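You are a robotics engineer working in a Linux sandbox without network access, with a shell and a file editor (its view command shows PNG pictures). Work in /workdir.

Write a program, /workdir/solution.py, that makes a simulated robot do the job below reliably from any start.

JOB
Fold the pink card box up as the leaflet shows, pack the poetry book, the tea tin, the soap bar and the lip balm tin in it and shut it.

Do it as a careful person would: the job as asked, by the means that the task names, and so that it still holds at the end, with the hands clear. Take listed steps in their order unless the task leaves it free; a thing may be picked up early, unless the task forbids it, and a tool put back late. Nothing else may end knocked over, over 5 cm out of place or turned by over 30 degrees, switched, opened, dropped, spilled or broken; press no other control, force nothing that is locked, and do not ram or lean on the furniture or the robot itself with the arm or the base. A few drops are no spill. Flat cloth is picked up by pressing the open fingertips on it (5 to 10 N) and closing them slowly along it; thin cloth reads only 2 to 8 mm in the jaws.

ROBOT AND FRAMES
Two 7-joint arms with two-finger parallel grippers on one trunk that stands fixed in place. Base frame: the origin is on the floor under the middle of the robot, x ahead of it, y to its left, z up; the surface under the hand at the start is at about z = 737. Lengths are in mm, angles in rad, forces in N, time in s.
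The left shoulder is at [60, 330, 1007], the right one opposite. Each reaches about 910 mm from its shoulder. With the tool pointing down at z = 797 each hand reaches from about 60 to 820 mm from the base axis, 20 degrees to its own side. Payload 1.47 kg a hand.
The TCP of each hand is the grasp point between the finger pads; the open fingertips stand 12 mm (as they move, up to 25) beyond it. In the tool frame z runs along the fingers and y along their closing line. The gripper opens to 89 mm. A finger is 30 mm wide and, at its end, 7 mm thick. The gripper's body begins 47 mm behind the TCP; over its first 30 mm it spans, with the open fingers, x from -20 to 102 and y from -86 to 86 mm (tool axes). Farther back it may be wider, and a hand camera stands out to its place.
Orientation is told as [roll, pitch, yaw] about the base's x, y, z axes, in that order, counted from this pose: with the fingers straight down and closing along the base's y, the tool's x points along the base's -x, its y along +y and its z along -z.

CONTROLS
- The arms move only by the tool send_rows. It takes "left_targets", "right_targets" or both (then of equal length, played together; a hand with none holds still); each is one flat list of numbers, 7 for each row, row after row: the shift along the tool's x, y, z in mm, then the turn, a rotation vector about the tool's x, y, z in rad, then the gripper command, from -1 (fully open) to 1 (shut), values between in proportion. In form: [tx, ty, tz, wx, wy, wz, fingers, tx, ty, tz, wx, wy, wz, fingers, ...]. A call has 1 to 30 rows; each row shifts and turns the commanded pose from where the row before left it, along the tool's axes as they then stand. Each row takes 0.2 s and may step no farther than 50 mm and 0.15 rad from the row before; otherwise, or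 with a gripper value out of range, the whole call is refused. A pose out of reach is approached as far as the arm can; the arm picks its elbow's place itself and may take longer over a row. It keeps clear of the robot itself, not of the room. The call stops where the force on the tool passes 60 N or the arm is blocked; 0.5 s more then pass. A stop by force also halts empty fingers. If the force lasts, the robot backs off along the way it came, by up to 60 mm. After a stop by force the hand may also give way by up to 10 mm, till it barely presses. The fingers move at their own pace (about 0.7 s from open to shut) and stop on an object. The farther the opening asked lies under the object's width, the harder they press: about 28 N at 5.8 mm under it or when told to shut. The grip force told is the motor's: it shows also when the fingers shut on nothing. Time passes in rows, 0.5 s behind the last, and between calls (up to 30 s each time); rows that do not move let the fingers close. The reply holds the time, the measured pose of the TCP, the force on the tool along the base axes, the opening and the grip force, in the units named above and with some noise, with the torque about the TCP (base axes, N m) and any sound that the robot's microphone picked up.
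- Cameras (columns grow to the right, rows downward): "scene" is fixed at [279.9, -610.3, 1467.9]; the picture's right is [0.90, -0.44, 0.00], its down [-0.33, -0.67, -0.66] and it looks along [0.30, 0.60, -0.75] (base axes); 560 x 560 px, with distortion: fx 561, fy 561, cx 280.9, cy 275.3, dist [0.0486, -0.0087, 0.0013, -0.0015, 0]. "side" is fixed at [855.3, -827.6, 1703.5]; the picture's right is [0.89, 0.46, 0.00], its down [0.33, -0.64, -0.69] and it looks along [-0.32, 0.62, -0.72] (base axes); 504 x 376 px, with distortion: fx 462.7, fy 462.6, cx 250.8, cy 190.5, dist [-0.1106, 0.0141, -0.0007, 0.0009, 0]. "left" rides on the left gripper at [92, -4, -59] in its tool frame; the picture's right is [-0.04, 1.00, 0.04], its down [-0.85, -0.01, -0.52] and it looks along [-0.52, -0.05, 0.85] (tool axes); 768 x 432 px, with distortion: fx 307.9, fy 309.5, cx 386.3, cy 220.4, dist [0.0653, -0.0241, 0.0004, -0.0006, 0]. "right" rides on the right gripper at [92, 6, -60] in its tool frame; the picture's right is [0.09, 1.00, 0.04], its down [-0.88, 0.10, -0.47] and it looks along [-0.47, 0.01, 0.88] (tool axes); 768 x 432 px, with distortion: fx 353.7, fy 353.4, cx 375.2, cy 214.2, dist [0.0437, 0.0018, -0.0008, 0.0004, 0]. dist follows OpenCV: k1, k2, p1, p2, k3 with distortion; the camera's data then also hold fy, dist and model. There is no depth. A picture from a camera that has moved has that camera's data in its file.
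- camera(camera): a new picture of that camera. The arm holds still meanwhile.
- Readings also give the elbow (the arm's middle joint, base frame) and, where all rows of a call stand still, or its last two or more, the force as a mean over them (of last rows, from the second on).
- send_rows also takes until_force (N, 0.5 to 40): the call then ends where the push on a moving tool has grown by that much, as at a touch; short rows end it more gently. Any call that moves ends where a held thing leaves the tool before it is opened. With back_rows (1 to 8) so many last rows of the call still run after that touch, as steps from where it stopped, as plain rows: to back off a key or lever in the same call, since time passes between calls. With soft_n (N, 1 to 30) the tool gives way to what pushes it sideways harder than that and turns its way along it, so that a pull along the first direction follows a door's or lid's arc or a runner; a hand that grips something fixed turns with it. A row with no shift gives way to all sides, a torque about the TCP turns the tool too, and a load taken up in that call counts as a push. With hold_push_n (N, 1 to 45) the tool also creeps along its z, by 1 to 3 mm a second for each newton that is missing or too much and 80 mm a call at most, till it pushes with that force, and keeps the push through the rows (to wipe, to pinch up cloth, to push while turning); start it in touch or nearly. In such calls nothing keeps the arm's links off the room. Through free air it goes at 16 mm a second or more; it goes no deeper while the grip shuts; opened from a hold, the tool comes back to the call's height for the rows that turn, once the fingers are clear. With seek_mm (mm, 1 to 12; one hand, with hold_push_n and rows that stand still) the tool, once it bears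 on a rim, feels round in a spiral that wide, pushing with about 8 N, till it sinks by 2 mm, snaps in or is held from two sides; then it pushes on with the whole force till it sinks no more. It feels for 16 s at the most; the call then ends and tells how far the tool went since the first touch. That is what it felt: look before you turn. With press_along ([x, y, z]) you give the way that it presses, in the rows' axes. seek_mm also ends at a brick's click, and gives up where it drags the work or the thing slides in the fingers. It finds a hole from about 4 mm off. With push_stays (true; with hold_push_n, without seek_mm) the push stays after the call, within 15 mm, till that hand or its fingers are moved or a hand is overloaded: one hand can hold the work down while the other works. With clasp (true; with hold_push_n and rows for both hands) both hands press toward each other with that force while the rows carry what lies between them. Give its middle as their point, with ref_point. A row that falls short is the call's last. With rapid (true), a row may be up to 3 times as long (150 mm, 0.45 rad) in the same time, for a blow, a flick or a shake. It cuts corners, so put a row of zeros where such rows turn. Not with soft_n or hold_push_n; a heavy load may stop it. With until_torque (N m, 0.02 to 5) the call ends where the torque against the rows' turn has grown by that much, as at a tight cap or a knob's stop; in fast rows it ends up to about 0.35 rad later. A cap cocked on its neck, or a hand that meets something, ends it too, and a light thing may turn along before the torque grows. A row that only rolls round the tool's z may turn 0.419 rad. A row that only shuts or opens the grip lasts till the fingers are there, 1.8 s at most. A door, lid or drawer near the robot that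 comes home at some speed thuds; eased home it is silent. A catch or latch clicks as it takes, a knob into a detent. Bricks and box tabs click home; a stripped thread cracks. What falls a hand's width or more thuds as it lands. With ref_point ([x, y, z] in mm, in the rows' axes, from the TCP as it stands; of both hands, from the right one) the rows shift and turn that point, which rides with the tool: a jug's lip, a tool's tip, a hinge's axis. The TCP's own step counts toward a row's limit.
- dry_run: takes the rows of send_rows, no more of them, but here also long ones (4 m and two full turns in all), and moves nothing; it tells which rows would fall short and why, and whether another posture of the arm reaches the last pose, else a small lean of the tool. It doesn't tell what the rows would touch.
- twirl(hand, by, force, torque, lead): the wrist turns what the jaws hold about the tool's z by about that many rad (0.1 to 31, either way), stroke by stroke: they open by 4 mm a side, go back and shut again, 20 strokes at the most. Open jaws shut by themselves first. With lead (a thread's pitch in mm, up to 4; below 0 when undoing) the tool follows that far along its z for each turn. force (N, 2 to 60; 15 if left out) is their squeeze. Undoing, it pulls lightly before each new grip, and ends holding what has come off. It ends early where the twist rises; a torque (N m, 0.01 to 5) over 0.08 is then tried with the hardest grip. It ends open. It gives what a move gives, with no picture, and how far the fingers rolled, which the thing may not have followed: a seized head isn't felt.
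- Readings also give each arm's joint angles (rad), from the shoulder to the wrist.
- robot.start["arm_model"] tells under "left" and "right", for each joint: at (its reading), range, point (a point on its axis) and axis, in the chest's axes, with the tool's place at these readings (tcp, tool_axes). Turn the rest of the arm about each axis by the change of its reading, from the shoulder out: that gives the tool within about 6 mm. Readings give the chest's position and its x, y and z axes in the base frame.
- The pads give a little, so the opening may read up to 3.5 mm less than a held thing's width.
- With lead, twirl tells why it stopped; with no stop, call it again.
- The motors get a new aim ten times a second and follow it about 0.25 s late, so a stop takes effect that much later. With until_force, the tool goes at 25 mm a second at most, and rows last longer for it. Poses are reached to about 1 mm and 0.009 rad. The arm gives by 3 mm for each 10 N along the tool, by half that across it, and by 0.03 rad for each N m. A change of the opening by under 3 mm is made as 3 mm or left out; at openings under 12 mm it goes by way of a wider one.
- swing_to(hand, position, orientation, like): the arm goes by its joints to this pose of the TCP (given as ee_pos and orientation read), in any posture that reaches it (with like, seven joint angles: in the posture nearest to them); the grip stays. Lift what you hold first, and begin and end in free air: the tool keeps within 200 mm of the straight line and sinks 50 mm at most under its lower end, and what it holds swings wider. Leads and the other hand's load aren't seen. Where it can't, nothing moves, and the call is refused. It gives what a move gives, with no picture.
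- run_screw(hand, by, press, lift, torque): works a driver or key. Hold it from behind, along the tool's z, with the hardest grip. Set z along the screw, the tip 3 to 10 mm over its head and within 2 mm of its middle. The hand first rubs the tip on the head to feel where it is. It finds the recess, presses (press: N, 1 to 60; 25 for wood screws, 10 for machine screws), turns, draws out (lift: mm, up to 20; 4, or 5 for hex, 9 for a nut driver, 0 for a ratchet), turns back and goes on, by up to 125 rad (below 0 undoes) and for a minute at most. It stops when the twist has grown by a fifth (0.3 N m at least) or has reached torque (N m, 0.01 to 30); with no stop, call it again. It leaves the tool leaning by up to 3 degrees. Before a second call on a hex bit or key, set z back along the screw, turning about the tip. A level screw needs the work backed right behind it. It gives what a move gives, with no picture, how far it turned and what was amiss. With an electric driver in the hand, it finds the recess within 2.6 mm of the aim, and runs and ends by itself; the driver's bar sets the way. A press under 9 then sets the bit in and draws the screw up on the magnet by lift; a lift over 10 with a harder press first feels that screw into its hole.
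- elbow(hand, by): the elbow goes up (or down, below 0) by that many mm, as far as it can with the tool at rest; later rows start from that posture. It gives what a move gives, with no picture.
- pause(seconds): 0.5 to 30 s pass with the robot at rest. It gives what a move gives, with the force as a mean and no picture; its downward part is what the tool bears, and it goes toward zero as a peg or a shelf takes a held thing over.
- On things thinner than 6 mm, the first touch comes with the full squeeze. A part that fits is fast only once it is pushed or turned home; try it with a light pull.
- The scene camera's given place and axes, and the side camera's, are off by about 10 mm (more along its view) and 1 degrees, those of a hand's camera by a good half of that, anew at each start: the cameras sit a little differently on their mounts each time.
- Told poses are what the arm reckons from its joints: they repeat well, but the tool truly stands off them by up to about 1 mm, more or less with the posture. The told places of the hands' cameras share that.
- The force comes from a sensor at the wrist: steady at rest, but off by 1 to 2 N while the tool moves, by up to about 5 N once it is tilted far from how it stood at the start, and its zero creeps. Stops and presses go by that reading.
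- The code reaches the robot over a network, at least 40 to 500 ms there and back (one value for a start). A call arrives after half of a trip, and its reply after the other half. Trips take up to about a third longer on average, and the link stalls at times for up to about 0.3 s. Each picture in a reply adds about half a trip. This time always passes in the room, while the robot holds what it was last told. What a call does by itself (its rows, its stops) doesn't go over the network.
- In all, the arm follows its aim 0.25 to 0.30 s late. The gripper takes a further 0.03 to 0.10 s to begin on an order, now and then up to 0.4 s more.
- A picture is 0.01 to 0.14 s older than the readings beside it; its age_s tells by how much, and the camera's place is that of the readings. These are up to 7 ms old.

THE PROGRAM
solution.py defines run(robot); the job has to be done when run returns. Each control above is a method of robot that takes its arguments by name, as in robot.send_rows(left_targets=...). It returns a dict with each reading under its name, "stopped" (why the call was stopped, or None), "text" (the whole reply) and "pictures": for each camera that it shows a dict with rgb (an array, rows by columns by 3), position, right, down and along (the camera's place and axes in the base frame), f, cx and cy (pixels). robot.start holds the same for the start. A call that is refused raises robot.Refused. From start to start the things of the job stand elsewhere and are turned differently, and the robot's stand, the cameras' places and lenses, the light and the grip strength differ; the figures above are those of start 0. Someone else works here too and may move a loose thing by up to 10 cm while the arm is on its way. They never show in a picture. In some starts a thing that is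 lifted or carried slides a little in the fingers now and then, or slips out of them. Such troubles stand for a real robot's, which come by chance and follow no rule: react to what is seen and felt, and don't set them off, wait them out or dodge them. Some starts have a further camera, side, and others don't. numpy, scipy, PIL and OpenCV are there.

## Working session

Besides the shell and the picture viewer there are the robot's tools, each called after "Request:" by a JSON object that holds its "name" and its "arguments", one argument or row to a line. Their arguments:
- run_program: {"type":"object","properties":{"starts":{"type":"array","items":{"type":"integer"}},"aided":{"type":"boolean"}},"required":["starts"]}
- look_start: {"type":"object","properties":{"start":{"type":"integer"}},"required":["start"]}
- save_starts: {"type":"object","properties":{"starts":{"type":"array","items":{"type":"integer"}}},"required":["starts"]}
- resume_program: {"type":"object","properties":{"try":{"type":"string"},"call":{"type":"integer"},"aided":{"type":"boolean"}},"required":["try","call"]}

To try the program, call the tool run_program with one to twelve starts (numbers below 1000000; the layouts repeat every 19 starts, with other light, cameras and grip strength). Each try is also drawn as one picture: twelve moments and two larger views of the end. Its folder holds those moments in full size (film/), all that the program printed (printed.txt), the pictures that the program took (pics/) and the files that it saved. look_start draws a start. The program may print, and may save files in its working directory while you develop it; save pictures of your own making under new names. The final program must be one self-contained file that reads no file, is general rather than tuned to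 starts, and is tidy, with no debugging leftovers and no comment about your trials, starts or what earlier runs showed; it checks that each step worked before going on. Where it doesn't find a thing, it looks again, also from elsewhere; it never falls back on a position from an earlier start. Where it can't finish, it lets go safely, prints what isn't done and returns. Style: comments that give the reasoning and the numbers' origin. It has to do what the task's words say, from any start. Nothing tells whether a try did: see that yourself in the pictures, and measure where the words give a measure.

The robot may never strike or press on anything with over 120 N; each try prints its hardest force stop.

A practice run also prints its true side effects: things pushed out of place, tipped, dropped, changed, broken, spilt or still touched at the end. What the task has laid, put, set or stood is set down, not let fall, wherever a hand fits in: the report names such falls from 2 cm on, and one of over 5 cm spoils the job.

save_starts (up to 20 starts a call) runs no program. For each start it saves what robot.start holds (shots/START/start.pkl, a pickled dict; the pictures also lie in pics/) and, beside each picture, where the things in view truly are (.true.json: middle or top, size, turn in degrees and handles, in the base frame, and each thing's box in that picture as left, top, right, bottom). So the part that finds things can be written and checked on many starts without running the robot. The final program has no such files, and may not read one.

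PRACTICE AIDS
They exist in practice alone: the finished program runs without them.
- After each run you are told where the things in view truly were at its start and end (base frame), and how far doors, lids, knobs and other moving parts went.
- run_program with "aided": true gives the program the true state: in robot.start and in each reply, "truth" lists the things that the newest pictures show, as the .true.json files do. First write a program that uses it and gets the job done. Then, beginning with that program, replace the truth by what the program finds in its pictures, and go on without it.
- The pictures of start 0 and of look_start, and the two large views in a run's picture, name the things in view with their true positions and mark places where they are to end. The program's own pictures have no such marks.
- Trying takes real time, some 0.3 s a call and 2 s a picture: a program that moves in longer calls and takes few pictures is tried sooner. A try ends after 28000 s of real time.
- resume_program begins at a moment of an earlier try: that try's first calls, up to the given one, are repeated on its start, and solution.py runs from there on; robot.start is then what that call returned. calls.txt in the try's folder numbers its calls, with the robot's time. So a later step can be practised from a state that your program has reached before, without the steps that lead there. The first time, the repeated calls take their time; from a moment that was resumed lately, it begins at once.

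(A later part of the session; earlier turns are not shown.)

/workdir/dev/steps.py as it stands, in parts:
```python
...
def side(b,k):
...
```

```bash
cd /workdir && ls && cat dev/lib0.py
```

```text
dev
pics
runs
shots
solution.py
start0
import numpy as np, cv2, pickle, json
from scipy.spatial.transform import Rotation as Rot
np.set_printoptions(precision=1,suppress=True,linewidth=200)
R0=np.diag([-1.,1,-1]); H=('left','right')
LOG=open('log.txt','w')
def log(*a): print(*a,file=LOG,flush=True)
def ori(r,p,y): return Rot.from_euler('xyz',[r,p,y]).as_matrix()@R0
def rot(ax,deg): return Rot.from_euler(ax,deg,degrees=True).as_matrix()
def tipz(w): return 12+np.sqrt(55**2-(w/2-8.9)**2)-42.04
class Bot:
    def __init__(s,robot):
        s.r=robot; s.last=robot.start; s.T={}; s.n=0
        s.note(robot.start)
        if 'left_ee_pos' not in s.last: s.last=robot.pause(seconds=.5)
        s.w={h:s.last[h+'_width'] for h in H}
        s.O=np.zeros(3); s.B=np.eye(3); s.cmd={}
        s.sync()
    def note(s,r):
        s.T={t['name'].replace('pink card box ',''):t for t in r.get('truth',[])}
    def frame(s):
        t=s.T['pink card box']; a=t['yaw']
        if 'left side' in s.T and 'right side' in s.T:
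            d=np.subtract(s.T['right side']['pivot'],s.T['left side']['pivot']); a=np.degrees(np.arctan2(d[1],d[0]))
        s.O=np.array([*t['centre'][:2],t['foot_top_z'][0]]); s.B=rot('z',a); log('frame',s.O,a)
    def meas(s,h):
        return np.array(s.last[h+'_ee_pos'],float),ori(*s.last[h+'_orientation'])
    def sync(s,hs=H):
        for h in hs: s.cmd[h]=s.meas(h)
    def P(s,p,cam=90,lean=(0,0),w=0,pad=None,ref=(0,0,0)):
        """tip at p (box frame); cam: heading of tool x; lean: deg the top leans to (u,v); pad: dir (u,v) of the finger whose inner tip edge is the ref"""
        Rb=Rot.from_rotvec([-lean[1],lean[0],0],degrees=True).as_matrix()@rot('z',cam-180)@R0
        ref=np.array(ref,float)
        if pad is not None: ref[1]+=np.sign(Rb[:2,1]@pad)*w/2
        Rw=s.B@Rb
        return (s.O+s.B@np.array(p,float)-Rw@(ref+[0,0,tipz(w)]),Rw,w)
    def fly(s,hold=0,**T):
        W={}
        for h,t in T.items():
            p,R=s.cmd[h]; sg=1 if h=='left' else -1
            sw=Rot.align_vectors([t[1][:,2]],[R[:,2]])[0]
            tw=Rot.from_matrix((sw.as_matrix()@R).T@t[1]).as_rotvec()[2]
            az=lambda p,R:np.arctan2(p[1]-R[1,2]*247-330*sg,p[0]-R[0,2]*247-60)
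            j=s.last[h+'_joint angles'][6]-sg*(az(*t[:2])-az(p,R))
            tw=min((tw,tw+2*np.pi,tw-2*np.pi),key=lambda a:abs(j-sg*a))
            W[h]=[(p+(t[0]-p)*f,Rot.from_rotvec(sw.as_rotvec()*f).as_matrix()@R@rot('z',np.degrees(tw*f)),t[2]) for f in (.25,.5,.75,1)]
        return s.move(hold=hold,**W)
    def move(s,step=40,turn=.12,hold=0,**kw):
        T={h:kw.pop(h) for h in H if h in kw}
        T={h:(t if isinstance(t,list) else [t]) for h,t in T.items()}
        m=max(map(len,T.values())); T={h:t+[t[-1]]*(m-len(t)) for h,t in T.items()}
        rows={h:[] for h in T}
        for k in range(m):
            n=1
            for h in T:
                p,R=s.cmd[h]; t=T[h][k]
                n=max(n,int(np.ceil(np.linalg.norm(t[0]-p)/step)),int(np.ceil(Rot.from_matrix(R.T@t[1]).magnitude()/turn)))
            for h in T:
                t=T[h][k]; p,R=s.cmd[h]; w=Rot.from_matrix(R.T@t[1]).as_rotvec()/n; d=(np.array(t[0])-p)/n
                if len(t)>2: s.w[h]=t[2]
                for i in range(n):
                    rows[h].append([*(R.T@d),*w,1-2*min(s.w[h],88.7)/88.7]); R=R@Rot.from_rotvec(w).as_matrix()
                s.cmd[h]=(np.array(t[0],float),t[1])
        for h in T: rows[h]+=[[0]*6+[rows[h][-1][6]]]*hold
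        for i in range(0,len(rows[h]),30):
            s.last=s.r.send_rows(**{h+'_targets':[float(x) for r in L[i:i+30] for x in r] for h,L in rows.items()},**kw); s.n+=1
            s.note(s.last)
            ex=[l for l in s.last['text'].split('\n') if not l.startswith(('left_','right_','time','chest','left joints','right joints','stops so far'))]
            if ex: log('  TEXT',ex)
            if s.last['stopped']:
                s.sync(T); break
        for h in T:
            e=np.linalg.norm(s.meas(h)[0]-s.cmd[h][0])
            if e>15: log('  SHORT',h,e); s.sync([h])
        return s.last
    def show(s,tag,*hs,parts=None):
        o=f'[{s.n}] {tag}'
        for h in hs:
            p,R=s.meas(h); o+=f" {h[0]} tip{s.B.T@(p+R[:,2]*tipz(s.last[h+'_width'])-s.O)} F{s.B.T@s.last[h+'_ft_force']} w{s.last[h+'_width']}"
        o+=' '+' '.join(f"{''.join(x[0] for x in n.split()).upper()}={t['now']:.0f}" for n,t in sorted(s.T.items()) if 'now' in t and abs(t['now'])>2.5)
        if 'pink card box' in s.T:
            t=s.T['pink card box']; o+=f" box{s.B.T@(t['centre']-s.O)} {t['yaw']} {t['tilt']}"
        log(o)
    def pic(s,c,name):
        r=s.r.camera(camera=c); s.n+=1; p=r['pictures'][c]; s.note(r)
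        pickle.dump(r,open(name+'.pkl','wb'))
        cv2.imwrite(name+'.png',p['rgb'][...,::-1]); return r
```

```bash
cd /workdir && cat dev/steps.py dev/e1.py dev/util.py; ls runs; ls runs/013_start14 runs/013_start14/*
```

```text
def sc(a): return np.sin(np.radians(a)),np.cos(np.radians(a))
def touch(th,L,phi,d=7):
    s,c=sc(th); C=np.array([L*c+1.5*s,1.5+L*s-1.5*c])
    return C-d*np.array(sc(phi)) if th<90-phi else C-d*np.array([c,s])
def wait(b,t): b.last=b.r.pause(seconds=t); b.note(b.last); b.n+=1
def refr(b):
    z=b.O[2]; b.frame(); b.O[2]=z
def side(b,k):
    P=b.P; wk,ho=('right','left') if k>0 else ('left','right')
    W=60; phi=8
    F=lambda s,h: P([k*(106.5+s),0,h],90,(k*phi,0),W,(k,0))
    Ho=lambda h: P([-k*55,0,h],90,(-k*3,0))
    b.fly(**{ho:Ho(80),wk:F(48,80)})
    b.move(**{ho:Ho(10),wk:F(48,10)})
    b.move(**{ho:Ho(-8),wk:F(48,-2)},step=3,hold=2); refr(b)
    b.move(**{wk:F(35.5,-2)},step=3,hold=2); b.show('in',wk)
    b.move(**{wk:[F(36*sc(a)[1],1.5+39*sc(a)[0]) for a in (7,15,22,30,40,50)]},step=3); b.show('up',wk)
    phi=15
    b.move(**{wk:[F(46,30),F(46,4)]},step=8); b.show('rel',wk)
    b.move(**{wk:[F(*touch(a,43,phi,9)) for a in (20,30,45,60,75,90,105,118,129)]},step=5); wait(b,8); b.show('over',wk)
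    b.move(**{wk:[F(*touch(a,43,phi,9)) for a in (110,90,70)]+[F(20,60)]},step=8); b.show('rel',wk)
    ears(b,k)
def ears(b,k):
    P=b.P; wk,ho=('right','left') if k>0 else ('left','right')
    E=lambda s,v,h: P([k*(106.5+s),v,h],90,(k*18,0))
    for e,r in ((-1,44),(1,39)):
        A=lambda a,h=12: E(3-r*sc(a)[0]+(7 if a<=90 else 0),e*(51+15+r*sc(a)[1]),h)
        b.move(**{wk:[E(40,e*(66+r),65),E(24,e*(66+r),12)]},step=15)
        b.move(**{wk:[A(a) for a in (0,20,40)]},step=6); b.show('ear',wk)
        b.move(**{wk:[A(a) for a in (60,80,100,115,125)]},step=6); wait(b,6); b.show('ear',wk)
        b.move(**{wk:[A(105),A(80,20),A(70,65)]},step=10); b.show('rel',wk)
    b.move(**{ho:P([-k*55,0,80],90,(-k*3,0))}); refr(b); b.show('free')
def press(b,h,d,N,T,**kw):
    R=b.cmd[h][1]
    b.move(**{h:T},hold_push_n=N,press_along=list(R.T@b.B@np.array(d,float)),**kw); b.sync([h])
def front(b,k=1):
    P=b.P; wk,ho=('right','left') if k>0 else ('left','right')
    W=60; phi=8; cam=90-90*k; U=22
    F=lambda s,h: P([k*U,-54.2-s,h],cam,(0,-phi),W,(0,-1))
    Ho=lambda h: P([-k*55,15,h],90,(-k*5,18))
    b.fly(**{ho:Ho(80),wk:F(98,80)})
    b.move(**{ho:Ho(15),wk:F(98,10)})
    b.move(**{ho:Ho(-5),wk:F(98,-2)},step=3,hold=2); refr(b); b.show('hold',*H)
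    r=82
    b.move(**{wk:F(r,-2)},step=3,hold=2); b.show('in',wk)
    for a in (3,7,12,18,25,32,40,50):
        s,c=sc(a)
        b.move(**{wk:F(r*c,1.5+(r+3)*s)},step=3,hold=2); b.show(f'{a} {r:.1f}',wk)
        f=b.B.T@b.last[wk+'_ft_force']; r+=np.clip(-f[1]*c+f[2]*s-9,-3,3)
    phi=15
    b.move(**{wk:[F(80,70),F(100,30)]},step=10); U=55
    b.move(**{wk:[F(100,4)]},step=10); b.show('rel',wk)
    for A in ((10,20,30,45),(60,),(75,),(90,)):
        b.move(**{wk:[F(*touch(a,91,phi,10)) for a in A]},step=6); b.show(A,wk)
    b.pic('side','s'); b.pic(wk,'w'); b.pic(ho,'h')
def run(robot):
    b=Bot(robot); b.O[2]=731.6
    b.pic('side','side'); refr(b)
    ears(b,1); side(b,-1); front(b)
import numpy as np, cv2, pickle
def proj(p,X):
    X=np.asarray(X,float); d=X-p['position']
    z=d@p['along']; x=d@p['right']/z; y=d@p['down']/z
    k1,k2,p1,p2,k3=p['dist']; r2=x*x+y*y; f=1+k1*r2+k2*r2*r2
    return np.stack([p['f']*(x*f+2*p1*x*y+p2*(r2+2*x*x))+p['cx'],p['fy']*(y*f+p1*(r2+2*y*y)+2*p2*x*y)+p['cy']],-1)
def rect(p,o,a,b,ra,rb,s,grid=None,gamma=1):
    A=np.arange(ra[0],ra[1],1/s); B=np.arange(rb[1],rb[0],-1/s)
    X=np.array(o)+A[None,:,None]*np.array(a)+B[:,None,None]*np.array(b)
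    m=proj(p,X).astype('f4'); im=cv2.remap(np.ascontiguousarray(p['rgb'][...,::-1]),m[...,0],m[...,1],cv2.INTER_CUBIC)
    im=(255*(im/255)**gamma).astype('uint8')
    if grid:
        ov=im.copy()
        for x in range(int(np.ceil(ra[0]/grid))*grid,ra[1],grid):
            c=int((x-ra[0])*s); cv2.line(ov,(c,0),(c,9999),(0,255,0)); cv2.putText(im,str(x),(c+1,10),0,.35,(255,0,0))
        for y in range(int(np.ceil(rb[0]/grid))*grid,rb[1],grid):
            c=int((rb[1]-y)*s); cv2.line(ov,(0,c),(9999,c),(0,255,0)); cv2.putText(im,str(y),(0,c-1),0,.35,(255,0,0))
        im=cv2.addWeighted(im,.8,ov,.2,0)
    return im
002_start0
003_start0
004_start0
005_start0
006_start14
007_start14
008_start14
009_start14
010_start14
011_start9
012_start14
013_start14
runs/013_start14/calls.txt
runs/013_start14/film.png
runs/013_start14/h.pkl
runs/013_start14/h.png
runs/013_start14/log.txt
runs/013_start14/printed.txt
runs/013_start14/s.pkl
runs/013_start14/s.png
runs/013_start14/side.pkl
runs/013_start14/side.png
runs/013_start14/solution.py
runs/013_start14/w.pkl
runs/013_start14/w.png

runs/013_start14:
calls.txt
film
film.png
h.pkl
h.png
log.txt
pics
printed.txt
s.pkl
s.png
side.pkl
side.png
solution.py
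w.pkl
w.png

runs/013_start14/film:
00_0s.png
01_13s.png
02_34s.png
03_45s.png
04_58s.png
05_71s.png
06_90s.png
07_105s.png
08_117s.png
09_136s.png
10_159s.png
11_175s.png

runs/013_start14/pics:
021_side.json
021_side.png
090_side.json
090_side.png
091_right.json
091_right.png
092_left.json
092_left.png
```

```bash
cd /workdir && cat runs/013_start14/log.txt; cat runs/013_start14/calls.txt | cut -c1-150 | head -60; ls pics start0 start0/pics; python -c "
import json
for t in json.load(open('shots/14/pics/'+[f for f in __import__('os').listdir('shots/14/pics') if 'side.true' in f][0])): print(t)" | cut -c1-700
```

```text
frame [437.  15. 732.] -95.12131651077861
[3] ear r tip[  88.5 -100.3   12.4] F[ 0.8  0.1 -0.2] w0.0 RFE=39 RS=79 box[-0.1  1.   1.4] -95.0 0
[5] ear r tip[ 73.8 -41.4  12.2] F[ 0.2 -0.2  0.2] w0.0 RFE=133 RS=73 box[-0.1  1.   1.4] -95.0 0
[6] rel r tip[ 75.2 -81.   65.9] F[0.6 0.3 0.1] w0.0 RFE=78 RS=68 box[-0.1  1.   1.4] -95.0 0
[8] ear r tip[91.3 95.8 13.1] F[ 1.2  0.8 -0.1] w0.0 RBE=40 RS=81 box[-0.1  1.   1.4] -95.0 0
[10] ear r tip[77.1 43.7 12.5] F[-0.3  0.4 -0.2] w0.0 RBE=134 RFE=78 RS=72 box[-0.1  1.   1.4] -95.0 0
[11] rel r tip[79.3 78.7 65.4] F[ 0.5 -0.2 -0.8] w0.0 RBE=78 RS=64 box[-0.1  1.   1.4] -95.0 0
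frame [434.  16. 732.] -95.097399737979
[12] free RBE=78 RS=64 box[0.  0.  1.4] -95.0 0
frame [436.  17. 732.] -95.12131651077861
[16] in l tip[-114.    -2.8   -4.8] F[-1.  -1.9 10.3] w64.3 RBE=78 RFE=78 RS=64 box[-0.1  1.   1.4] -95.0 0
  TEXT ['stopped in row 5 (left hand): the held thing left the tool; the commanded pose is now the measured one']
[17] up l tip[-113.5   -4.     3.9] F[ 0.5 -0.3  1.9] w60.8 RBE=78 RFE=78 RS=64 box[-2.2  1.8  1.4] -95.0 0
[18] rel l tip[-123.6   -0.6   10.9] F[ 0.3 -0.7 -0.5] w60.4 RBE=78 RFE=78 RS=64 box[-1.2  1.9  1.4] -95.0 0
[20] over l tip[-57.5  -0.4  36.3] F[-0.  -0.7 -0.4] w60.0 RBE=78 RFE=78 RS=64 box[-1.2  1.9  1.4] -95.0 0
[21] rel l tip[-97.8  -0.8  66.9] F[ 0.1 -0.6 -0.6] w60.0 RBE=78 RFE=78 RS=64 box[-1.2  1.9  1.4] -95.0 0
[23] ear l tip[-88.6 -99.6  11.8] F[-0.  -0.7 -0.5] w0.0 RBE=78 RFE=78 RS=64 box[-1.2  1.9  1.4] -95.0 0
[25] ear l tip[-73.9 -41.   11.9] F[ 0.2 -0.9 -0.6] w0.0 RBE=78 RFE=78 RS=64 box[-1.2  1.9  1.4] -95.0 0
[26] rel l tip[-74.6 -81.   64.7] F[-0.  -0.6 -0.6] w0.0 RBE=78 RFE=78 RS=64 box[-1.2  1.9  1.4] -95.0 0
[28] ear l tip[-91.5  95.7  12.9] F[-0.2 -0.5 -0.6] w0.0 RBE=78 RFE=78 RS=64 box[-1.2  1.9  1.4] -95.0 0
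[30] ear l tip[-77.6  43.7  12.6] F[ 0.2 -0.7 -0.6] w0.0 RBE=78 RFE=78 RS=64 box[-1.2  1.9  1.4] -95.0 0
[31] rel l tip[-79.9  78.9  65.2] F[ 0.1 -0.6 -0.6] w0.0 RBE=78 RFE=78 RS=64 box[-1.2  1.9  1.4] -95.0 0
frame [438.  18. 732.] -95.38931175997341
[32] free RBE=78 RFE=78 RS=64 box[0.  0.  1.4] -95.0 0
frame [443.  16. 732.] -95.0
[35] hold l tip[-54.3  14.8   7.3] F[-1.8 -5.3 24.4] w0.0 r tip[  19.1 -125.6   12.8] F[-0.1  0.3 -0.3] w60.0 RFE=78 box[0.  0.  1.4] -95.0 0
[36] in r tip[  21.1 -104.1   12.5] F[-0.2 -0.1 -0.7] w60.0 RFE=78 RS=64 box[0.  0.  1.4] -95.0 0
[37] 3 82.0 r tip[  21.2 -104.5   20.3] F[-0.4 -0.4 -0.5] w60.0 RFE=78 box[1.  0.1 1.4] -95.0 0
[38] 7 79.0 r tip[  21.  -100.8   25.5] F[-0.2  0.1 -1.1] w60.0 RFE=78 RS=64 box[1.  0.1 1.4] -95.0 0
[39] 12 76.0 r tip[ 21.3 -96.9  32.4] F[-0.1 -0.1 -0.6] w60.0 RFE=78 RS=64 box[1.  0.1 1.4] -96.0 0
[40] 18 73.0 r tip[ 21.  -91.9  39.5] F[-0.2 -0.3 -0.5] w60.0 RFE=78 RS=64 box[0.9 1.1 1.4] -96.0 0
[41] 25 70.0 r tip[ 21.1 -86.   46.5] F[-0.5 -0.3 -0.9] w60.0 RFE=77 RS=64 box[0.9 1.1 1.4] -96.0 0
[42] 32 67.0 r tip[ 21.2 -79.4  52.9] F[ 0.  -0.2 -0.6] w60.0 RFE=77 RS=64 box[0.9 1.1 1.4] -96.0 0
[43] 40 64.0 r tip[ 21.3 -72.4  58.7] F[-0.1 -0.  -0.9] w60.0 RFE=77 RS=64 box[0.9 1.1 1.4] -96.0 0
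[44] 50 61.0 r tip[ 21.4 -62.   64.3] F[ 0.2 -0.1 -0.9] w60.0 RFE=77 RS=64 box[0.9 1.1 1.4] -96.0 0
[46] rel r tip[  54.9 -123.2   21.9] F[-0.2 -0.2 -1.2] w60.0 RFE=77 box[0.9 1.1 1.4] -96.0 0
[47] (10, 20, 30, 45) r tip[ 54.1 -85.2  73.2] F[-0.2 -0.1 -1. ] w60.0 RFE=77 RS=64 box[0.9 1.1 1.4] -96.0 0
[48] (60,) r tip[ 54.4 -67.4  88.3] F[-0.4 -0.3 -1. ] w60.0 RFE=77 RS=64 box[0.9 1.1 1.4] -96.0 0
[49] (75,) r tip[ 54.2 -45.3  97.7] F[ 0.  -0.3 -0.7] w60.0 RFE=77 RS=64 box[0.9 1.1 1.4] -96.0 0
[50] (90,) r tip[ 53.8 -24.2 100.5] F[-0.2 -0.4 -0.9] w60.0 RBE=78 RFE=77 RS=64 box[0.9 1.1 1.4] -96.0 0
1 6.2 s send_rows
2 6.3 s camera
3 6.5 s camera
4 6.6 s camera
5 6.8 s camera
6 9.2 s send_rows
7 10.3 s send_rows
8 12.5 s send_rows
9 14.3 s send_rows
10 17.9 s send_rows
11 20.2 s send_rows
12 25.0 s send_rows
13 33.6 s pause
14 36.2 s send_rows
15 36.3 s camera
16 39.4 s send_rows
17 41.8 s send_rows
18 45.0 s send_rows
19 51.6 s pause
20 54.3 s send_rows
21 58.5 s send_rows
22 61.0 s send_rows
23 64.2 s send_rows
24 70.8 s pause
25 73.2 s send_rows
26 74.3 s send_rows
27 75.9 s send_rows
28 76.9 s send_rows
29 79.1 s send_rows
30 80.9 s send_rows
31 82.8 s send_rows
32 85.3 s send_rows
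33 90.2 s send_rows
34 98.7 s pause
35 101.4 s send_rows
36 104.6 s send_rows
37 107.0 s send_rows
38 110.2 s send_rows
39 116.8 s pause
40 119.4 s send_rows
41 123.6 s send_rows
42 126.0 s send_rows
43 129.2 s send_rows
44 135.8 s pause
45 138.2 s send_rows
46 139.4 s send_rows
47 143.2 s send_rows
48 144.2 s send_rows
49 146.6 s send_rows
50 149.2 s send_rows
51 150.8 s send_rows
52 152.5 s send_rows
53 154.1 s send_rows
54 155.7 s send_rows
55 157.5 s send_rows
56 159.4 s send_rows
57 161.2 s send_rows
58 163.0 s send_rows
59 165.7 s send_rows
60 167.3 s send_rows
pics:

start0:
pics

start0/pics:
000_left.json
000_left.png
000_right.json
000_right.png
000_scene.json
000_scene.png
000_side.json
000_side.png
time_s
things
```

View /workdir/runs/013_start14/film.png

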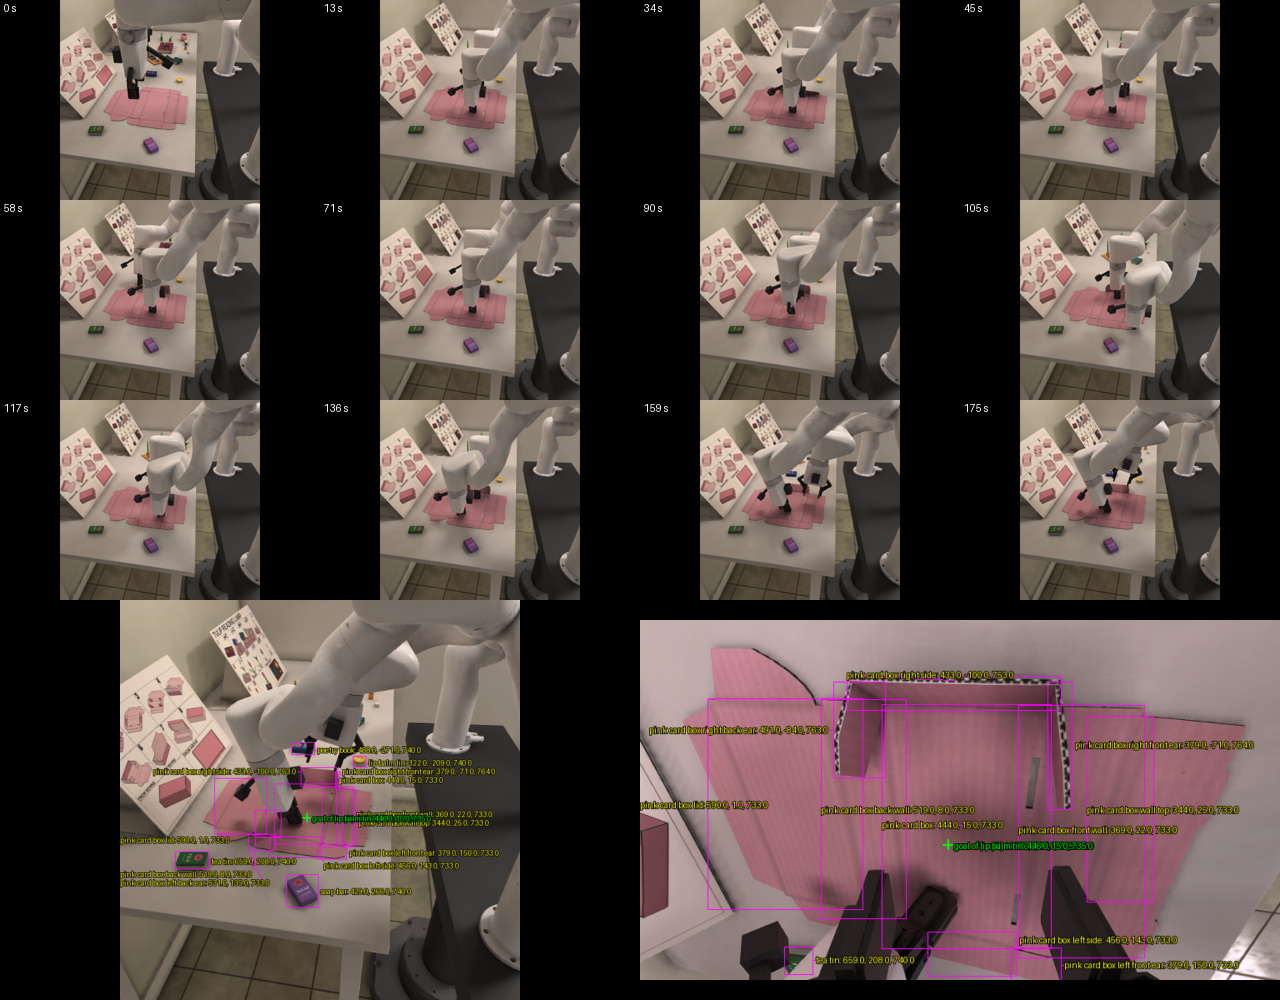

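```bash
cd /workdir && cat runs/012_start14/log.txt | head -20; cat runs/009_start14/log.txt | head -40; ls /tmp/*.png 2>/dev/null | head -50; python -c "
import json,glob
d=json.load(open(glob.glob('shots/14/pics/*side.true.json')[0]))
for t in d['things']: print(t)" | cut -c1-420 | head -12
```

```text
frame [434.  17. 732.] -95.097399737979
frame [436.  15. 732.] -95.12131651077861
[9] in r tip[118.5   0.1   4.3] F[10.2 -4.2 12.6] w62.8  box[-0.1  1.   1.4] -95.0 0
[10] up r tip[104.8   0.6  34.7] F[ 7.7 -0.2  3.2] w61.6 RS=45 box[-1.1  0.9  1.4] -95.0 0
[11] rel r tip[124.    0.4  10.4] F[-0.2  0.4  0.1] w60.0 RS=18 box[-1.1  0.9  1.4] -95.0 0
[13] over r tip[57.9  0.2 37.4] F[1.4 0.7 2.3] w60.4 RS=126 box[-0.1  1.   1.4] -95.0 0
[14] rel r tip[97.6 -0.2 67.5] F[ 0.3  0.3 -0.2] w60.0 RS=74 box[-0.1  1.   1.4] -95.0 0
[17] ear r tip[ 88.7 -51.7  23.1] F[13.1 -8.6  8. ] w0.0 BW=2 FW=-6 IW=2 LBE=2 RFE=25 RS=106 WT=4 box[-21.1  22.2   3.4] -87.0 2
[18] rel r tip[ 81.4 -83.4  69.9] F[ 0.2 -0.7  0. ] w0.0 IW=1 LBE=1 RFE=11 RS=74 box[-13.9   9.8   1.4] -94.0 0
[21] ear r tip[92.9 57.1 26.1] F[13.9 11.3  2.4] w0.0 BW=-1 IW=1 LBE=1 RBE=11 RS=104 box[-23.1  -0.1   2.4] -99.0 0
  TEXT ['stops so far: 1, the hardest at 60 N', 'stopped in row 4 (left hand): the force on the tool passed its limit at 60 N (the readings are from after the stop); the commanded pose is now the measured one']
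[22] rel r tip[85.4 64.5 25.4] F[0.2 0.2 0.3] w0.0 IW=1 LBE=1 LFE=1 RBE=2 RS=86 box[-39.3   1.5   1.4] -96.0 0
  TEXT ['stops so far: 1, the hardest at 60 N']
frame [441.  60. 732.] -95.38931175997341
[23] free IW=1 RBE=2 RFE=7 RS=76 box[0.  0.  1.4] -95.0 0
  TEXT ['stops so far: 1, the hardest at 60 N']
  TEXT ['stops so far: 1, the hardest at 60 N']
  TEXT ['stops so far: 1, the hardest at 60 N']
frame [440.  84. 732.] -97.02473212310673
  TEXT ['stops so far: 1, the hardest at 60 N']
frame [434.  17. 732.] -95.097399737979
[3] hold l tip[-57.6   3.8   3. ] F[-1.7 -4.9 23.3] w0.0 r tip[125.8  -0.2   4.2] F[ 2.2 -2.3  7.6] w60.8  box[0.6 4.1 1.4] -95.0 0
[4] in r tip[118.3   1.1   4.4] F[ 9.7 -0.4  8.8] w62.4  box[-0.4  5.   1.4] -95.0 0
[5] 7 r tip[117.6   0.9   9.1] F[ 7.1  1.7 -0.5] w61.2 RS=6 box[-0.4  5.   1.4] -95.0 0
[6] 15 r tip[116.7   0.8  14.7] F[ 7.2  1.8 -1.5] w61.2 RS=14 box[-0.4  5.   1.4] -95.0 0
[7] 22 r tip[115.1   0.8  19.4] F[ 7.4  1.8 -0.7] w61.2 RS=20 box[-0.4  5.   1.4] -95.0 0
[8] 30 r tip[112.9   0.8  24. ] F[6.9 0.6 0. ] w61.2 RS=27 box[-0.4  5.   1.4] -95.0 0
[9] 45 r tip[106.6   0.8  32.9] F[6.2 1.7 1. ] w61.2 RS=41 box[-1.4  4.9  1.4] -95.0 0
[10] 55 r tip[101.2   0.6  38.2] F[6.4 0.7 3.1] w61.2 RS=51 box[-1.4  4.9  1.4] -95.0 0
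[11] rel r tip[124.9  -0.3  14.5] F[0.5 0.3 0.7] w60.0 RS=22 box[-0.4  5.   1.4] -95.0 0
[12] 60 r tip[99.2  0.  39.9] F[ 3.1  0.6 -0.9] w60.4 RS=57 box[-0.4  5.   1.4] -95.0 0
[13] 75 r tip[90.  -0.2 46. ] F[3.4 0.  0.2] w60.4 RS=72 box[-0.4  5.   1.4] -95.0 0
[14] rel r tip[117.2  -0.1  18.3] F[ 0.1  0.4 -0.3] w60.0 RS=36 box[-0.4  5.   1.4] -95.0 0
[15] 90 r tip[80.4 -0.2 47.9] F[ 2.9  0.6 -1.2] w60.4 RS=87 box[-0.4  5.   1.4] -95.0 0
[16] rel r tip[112.   -0.3  28.6] F[0.5 0.2 0. ] w60.0 RS=44 box[-0.4  5.   1.4] -95.0 0
[17] 105 r tip[70.6 -0.4 46.7] F[ 3.4  0.  -1.5] w60.4 RS=102 box[-0.5  6.   1.4] -95.0 0
[18] rel r tip[104.2  -0.5  37.2] F[ 0.3  0.3 -0.3] w60.0 RS=53 box[-0.5  6.   1.4] -95.0 0
[19] 120 r tip[61.3 -0.5 43.4] F[2.2 0.1 1.4] w60.4 RS=118 box[-0.5  6.   1.4] -95.0 0
[20] rel r tip[95.1  0.1 42.8] F[ 0.5  0.3 -0.1] w60.0 RS=65 box[-0.5  6.   1.4] -95.0 0
[22] long r tip[61.5 -0.3 43.5] F[1.7 0.4 1.4] w60.4 RS=118 box[-0.5  6.   1.4] -95.0 0
[23] rel r tip[94.8 -0.6 43.2] F[ 0.5  0.1 -0.6] w60.0 RS=70 box[-0.5  6.   1.4] -95.0 0
[24] 130 r tip[55.8 -0.5 39.6] F[ 2.5 -0.6  0.1] w60.4 RS=129 box[-0.5  6.   1.4] -95.0 0
[25] rel r tip[88.3 -0.2 45.3] F[ 0.7  0.4 -0.7] w60.0 RS=76 box[-0.5  6.   1.4] -95.0 0
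[25] wait RS=76 box[-0.5  6.   1.4] -95.0 0
[29] hold l tip[-125.2   -0.6    4.5] F[-1.6 -2.8  6.2] w60.8 r tip[56.7  2.4  2.4] F[ 2.8 -3.7 21.9] w0.0 RS=73 box[-4.4  4.6  1.4] -95.0 0
[30] in l tip[-120.7    0.9    5. ] F[-11.8  -1.4   7.5] w62.8 RS=73 box[-3.5  5.7  1.4] -95.0 0
[31] 7 l tip[-119.5    0.4    9.9] F[-10.9   0.8  -0.6] w61.9 LS=7 RS=73 box[-2.4  4.8  1.4] -95.0 0
[32] 15 l tip[-118.5    0.3   15.7] F[-10.1   0.7  -0.8] w61.9 LS=14 RS=73 box[-2.4  4.8  1.4] -95.0 0
[33] 22 l tip[-117.3    0.2   19.4] F[-9.7  0.4 -0.1] w61.9 LS=20 RS=73 box[-2.4  4.8  1.4] -95.0 0
[34] 30 l tip[-114.3    0.3   25.5] F[-9.7  0.2  1.2] w61.9 LS=29 RS=73 box[-2.4  4.8  1.4] -95.0 0
[35] 45 l tip[-107.5    0.5   34.7] F[-8.9 -0.8  4. ] w61.9 LS=44 RS=73 box[-2.4  4.8  1.4] -95.0 0
[36] 55 l tip[-102.5    0.6   39.4] F[-7.3 -1.4  4.7] w61.6 LS=54 RS=73 box[-2.5  5.8  1.4] -95.0 0
[37] rel l tip[-124.    -0.8   14.8] F[-0.  -0.6 -0.6] w60.0 LS=24 RS=73 box[-3.5  5.7  1.4] -95.0 0
[38] 60 l tip[-97.   -0.3  40.2] F[-1.2 -0.9 -2.8] w60.4 LS=65 RS=73 box[-3.5  5.7  1.4] -95.0 0
[39] 90 l tip[-79.7  -0.5  48. ] F[-2.6 -1.3 -2. ] w60.4 LS=94 RS=73 box[-3.5  5.7  1.4] -95.0 0
[40] rel l tip[-110.9   -0.2   29.2] F[ 0.2 -0.6 -0.5] w60.0 LS=48 RS=73 box[-3.5  5.7  1.4] -95.0 0
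[41] 140 l tip[-52.6  -0.2  37.9] F[-4.8 -2.4  3.1] w61.2 LBE=-10 LFE=-10 LS=139 RS=73 box[-3.6  6.7  1.4] -95.0 0
[42] rel l tip[-82.3  -0.7  47.8] F[-0.8 -0.8 -0.9] w60.0 LBE=-1 LFE=-1 LS=91 RS=73 box[-3.6  6.7  1.4] -95.0 0
[43] 150 l tip[-49.7   0.4  34.4] F[-5.6 -3.1  7.2] w61.2 LBE=-25 LFE=-25 LS=145 RS=73 box[-3.6  6.7  1.4] -95.0 0
[44] rel l tip[-75.6  -0.5  48.2] F[-0.7 -1.1 -1.1] w60.4 LBE=-8 LFE=-8 LS=100 RS=73 box[-3.6  6.7  1.4] -95.0 0
{'name': 'pink card box', 'centre': [434.0, 17.0, 733.0], 'size': [213.0, 108.0, 3.0], 'yaw': -95.0, 'tilt': 0, 'foot_top_z': [732.0, 735.0], 'box': [209, 175, 285, 243]}
{'name': 'poetry book', 'centre': [488.0, -271.0, 740.0], 'size': [41.0, 62.0, 16.0], 'yaw': -93.0, 'tilt': 0, 'foot_top_z': [732.0, 748.0], 'box': [324, 244, 353, 272]}
{'name': 'pink card box inside', 'top': [435.0, 17.0, 735.0], 'size': [186.0, 71.0], 'yaw': -95.0}
{'name': 'tea tin', 'centre': [659.0, 208.0, 740.0], 'size': [35.0, 58.0, 17.0], 'yaw': 95.0, 'tilt': 0, 'foot_top_z': [732.0, 748.0], 'box': [245, 126, 263, 141]}
{'name': 'soap bar', 'centre': [429.0, 266.0, 740.0], 'size': [36.0, 58.0, 18.0], 'yaw': -145.0, 'tilt': 0, 'foot_top_z': [732.0, 749.0], 'box': [179, 154, 200, 167]}
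{'name': 'lip balm tin', 'centre': [322.0, -209.0, 740.0], 'size': [36.0, 36.0, 17.0], 'yaw': -20.0, 'tilt': 0, 'foot_top_z': [732.0, 749.0], 'box': [270, 278, 285, 294]}
{'name': 'pink card box right back ear', 'centre': [497.0, -117.0, 733.0], 'handles': [[515.0, -114.0, 733.0]], 'moves': 'turns', 'axis': [-0.09, -1.0, 0.0], 'pivot': [473.0, -115.0, 733.0], 'now': 0.0, 'shut_open': [90.0, 0.0], 'box': [285, 212, 304, 231]}
{'name': 'pink card box right lid wing', 'centre': [571.0, -113.0, 733.0], 'handles': [[580.0, -125.0, 733.0]], 'moves': 'turns', 'axis': [-1.0, 0.09, 0.0], 'pivot': [570.0, -97.0, 733.0], 'now': 0.0, 'shut_open': [90.0, 0.0], 'box': [297, 195, 322, 213]}
{'name': 'small bulb', 'centre': [466.0, -440.0, 756.0], 'size': [21.0, 21.0, 34.0], 'yaw': -142.0, 'tilt': 0, 'foot_top_z': [739.0, 773.0], 'box': [388, 302, 398, 312]}
{'name': 'pink card box right side', 'centre': [422.0, -110.0, 733.0], 'moves': 'turns', 'axis': [-1.0, 0.09, 0.0], 'pivot': [424.0, -89.0, 733.0], 'now': 0.0, 'shut_open': [90.0, 0.0], 'box': [256, 222, 295, 253]}
{'name': 'pink card box left side', 'centre': [445.0, 145.0, 733.0], 'moves': 'turns', 'axis': [1.0, -0.09, 0.0], 'pivot': [443.0, 124.0, 733.0], 'now': 0.0, 'shut_open': [90.0, 0.0], 'box': [201, 168, 237, 192]}
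{'name': 'pink card box left back ear', 'centre': [520.0, 138.0, 733.0], 'handles': [[537.0, 128.0, 733.0]], 'moves': 'turns', 'axis': [-0.09, -1.0, 0.0], 'pivot': [496.0, 141.0, 733.0], 'now': 0.0, 'shut_open': [90.0, 0.0], 'box': [228, 162, 249, 175]}
```

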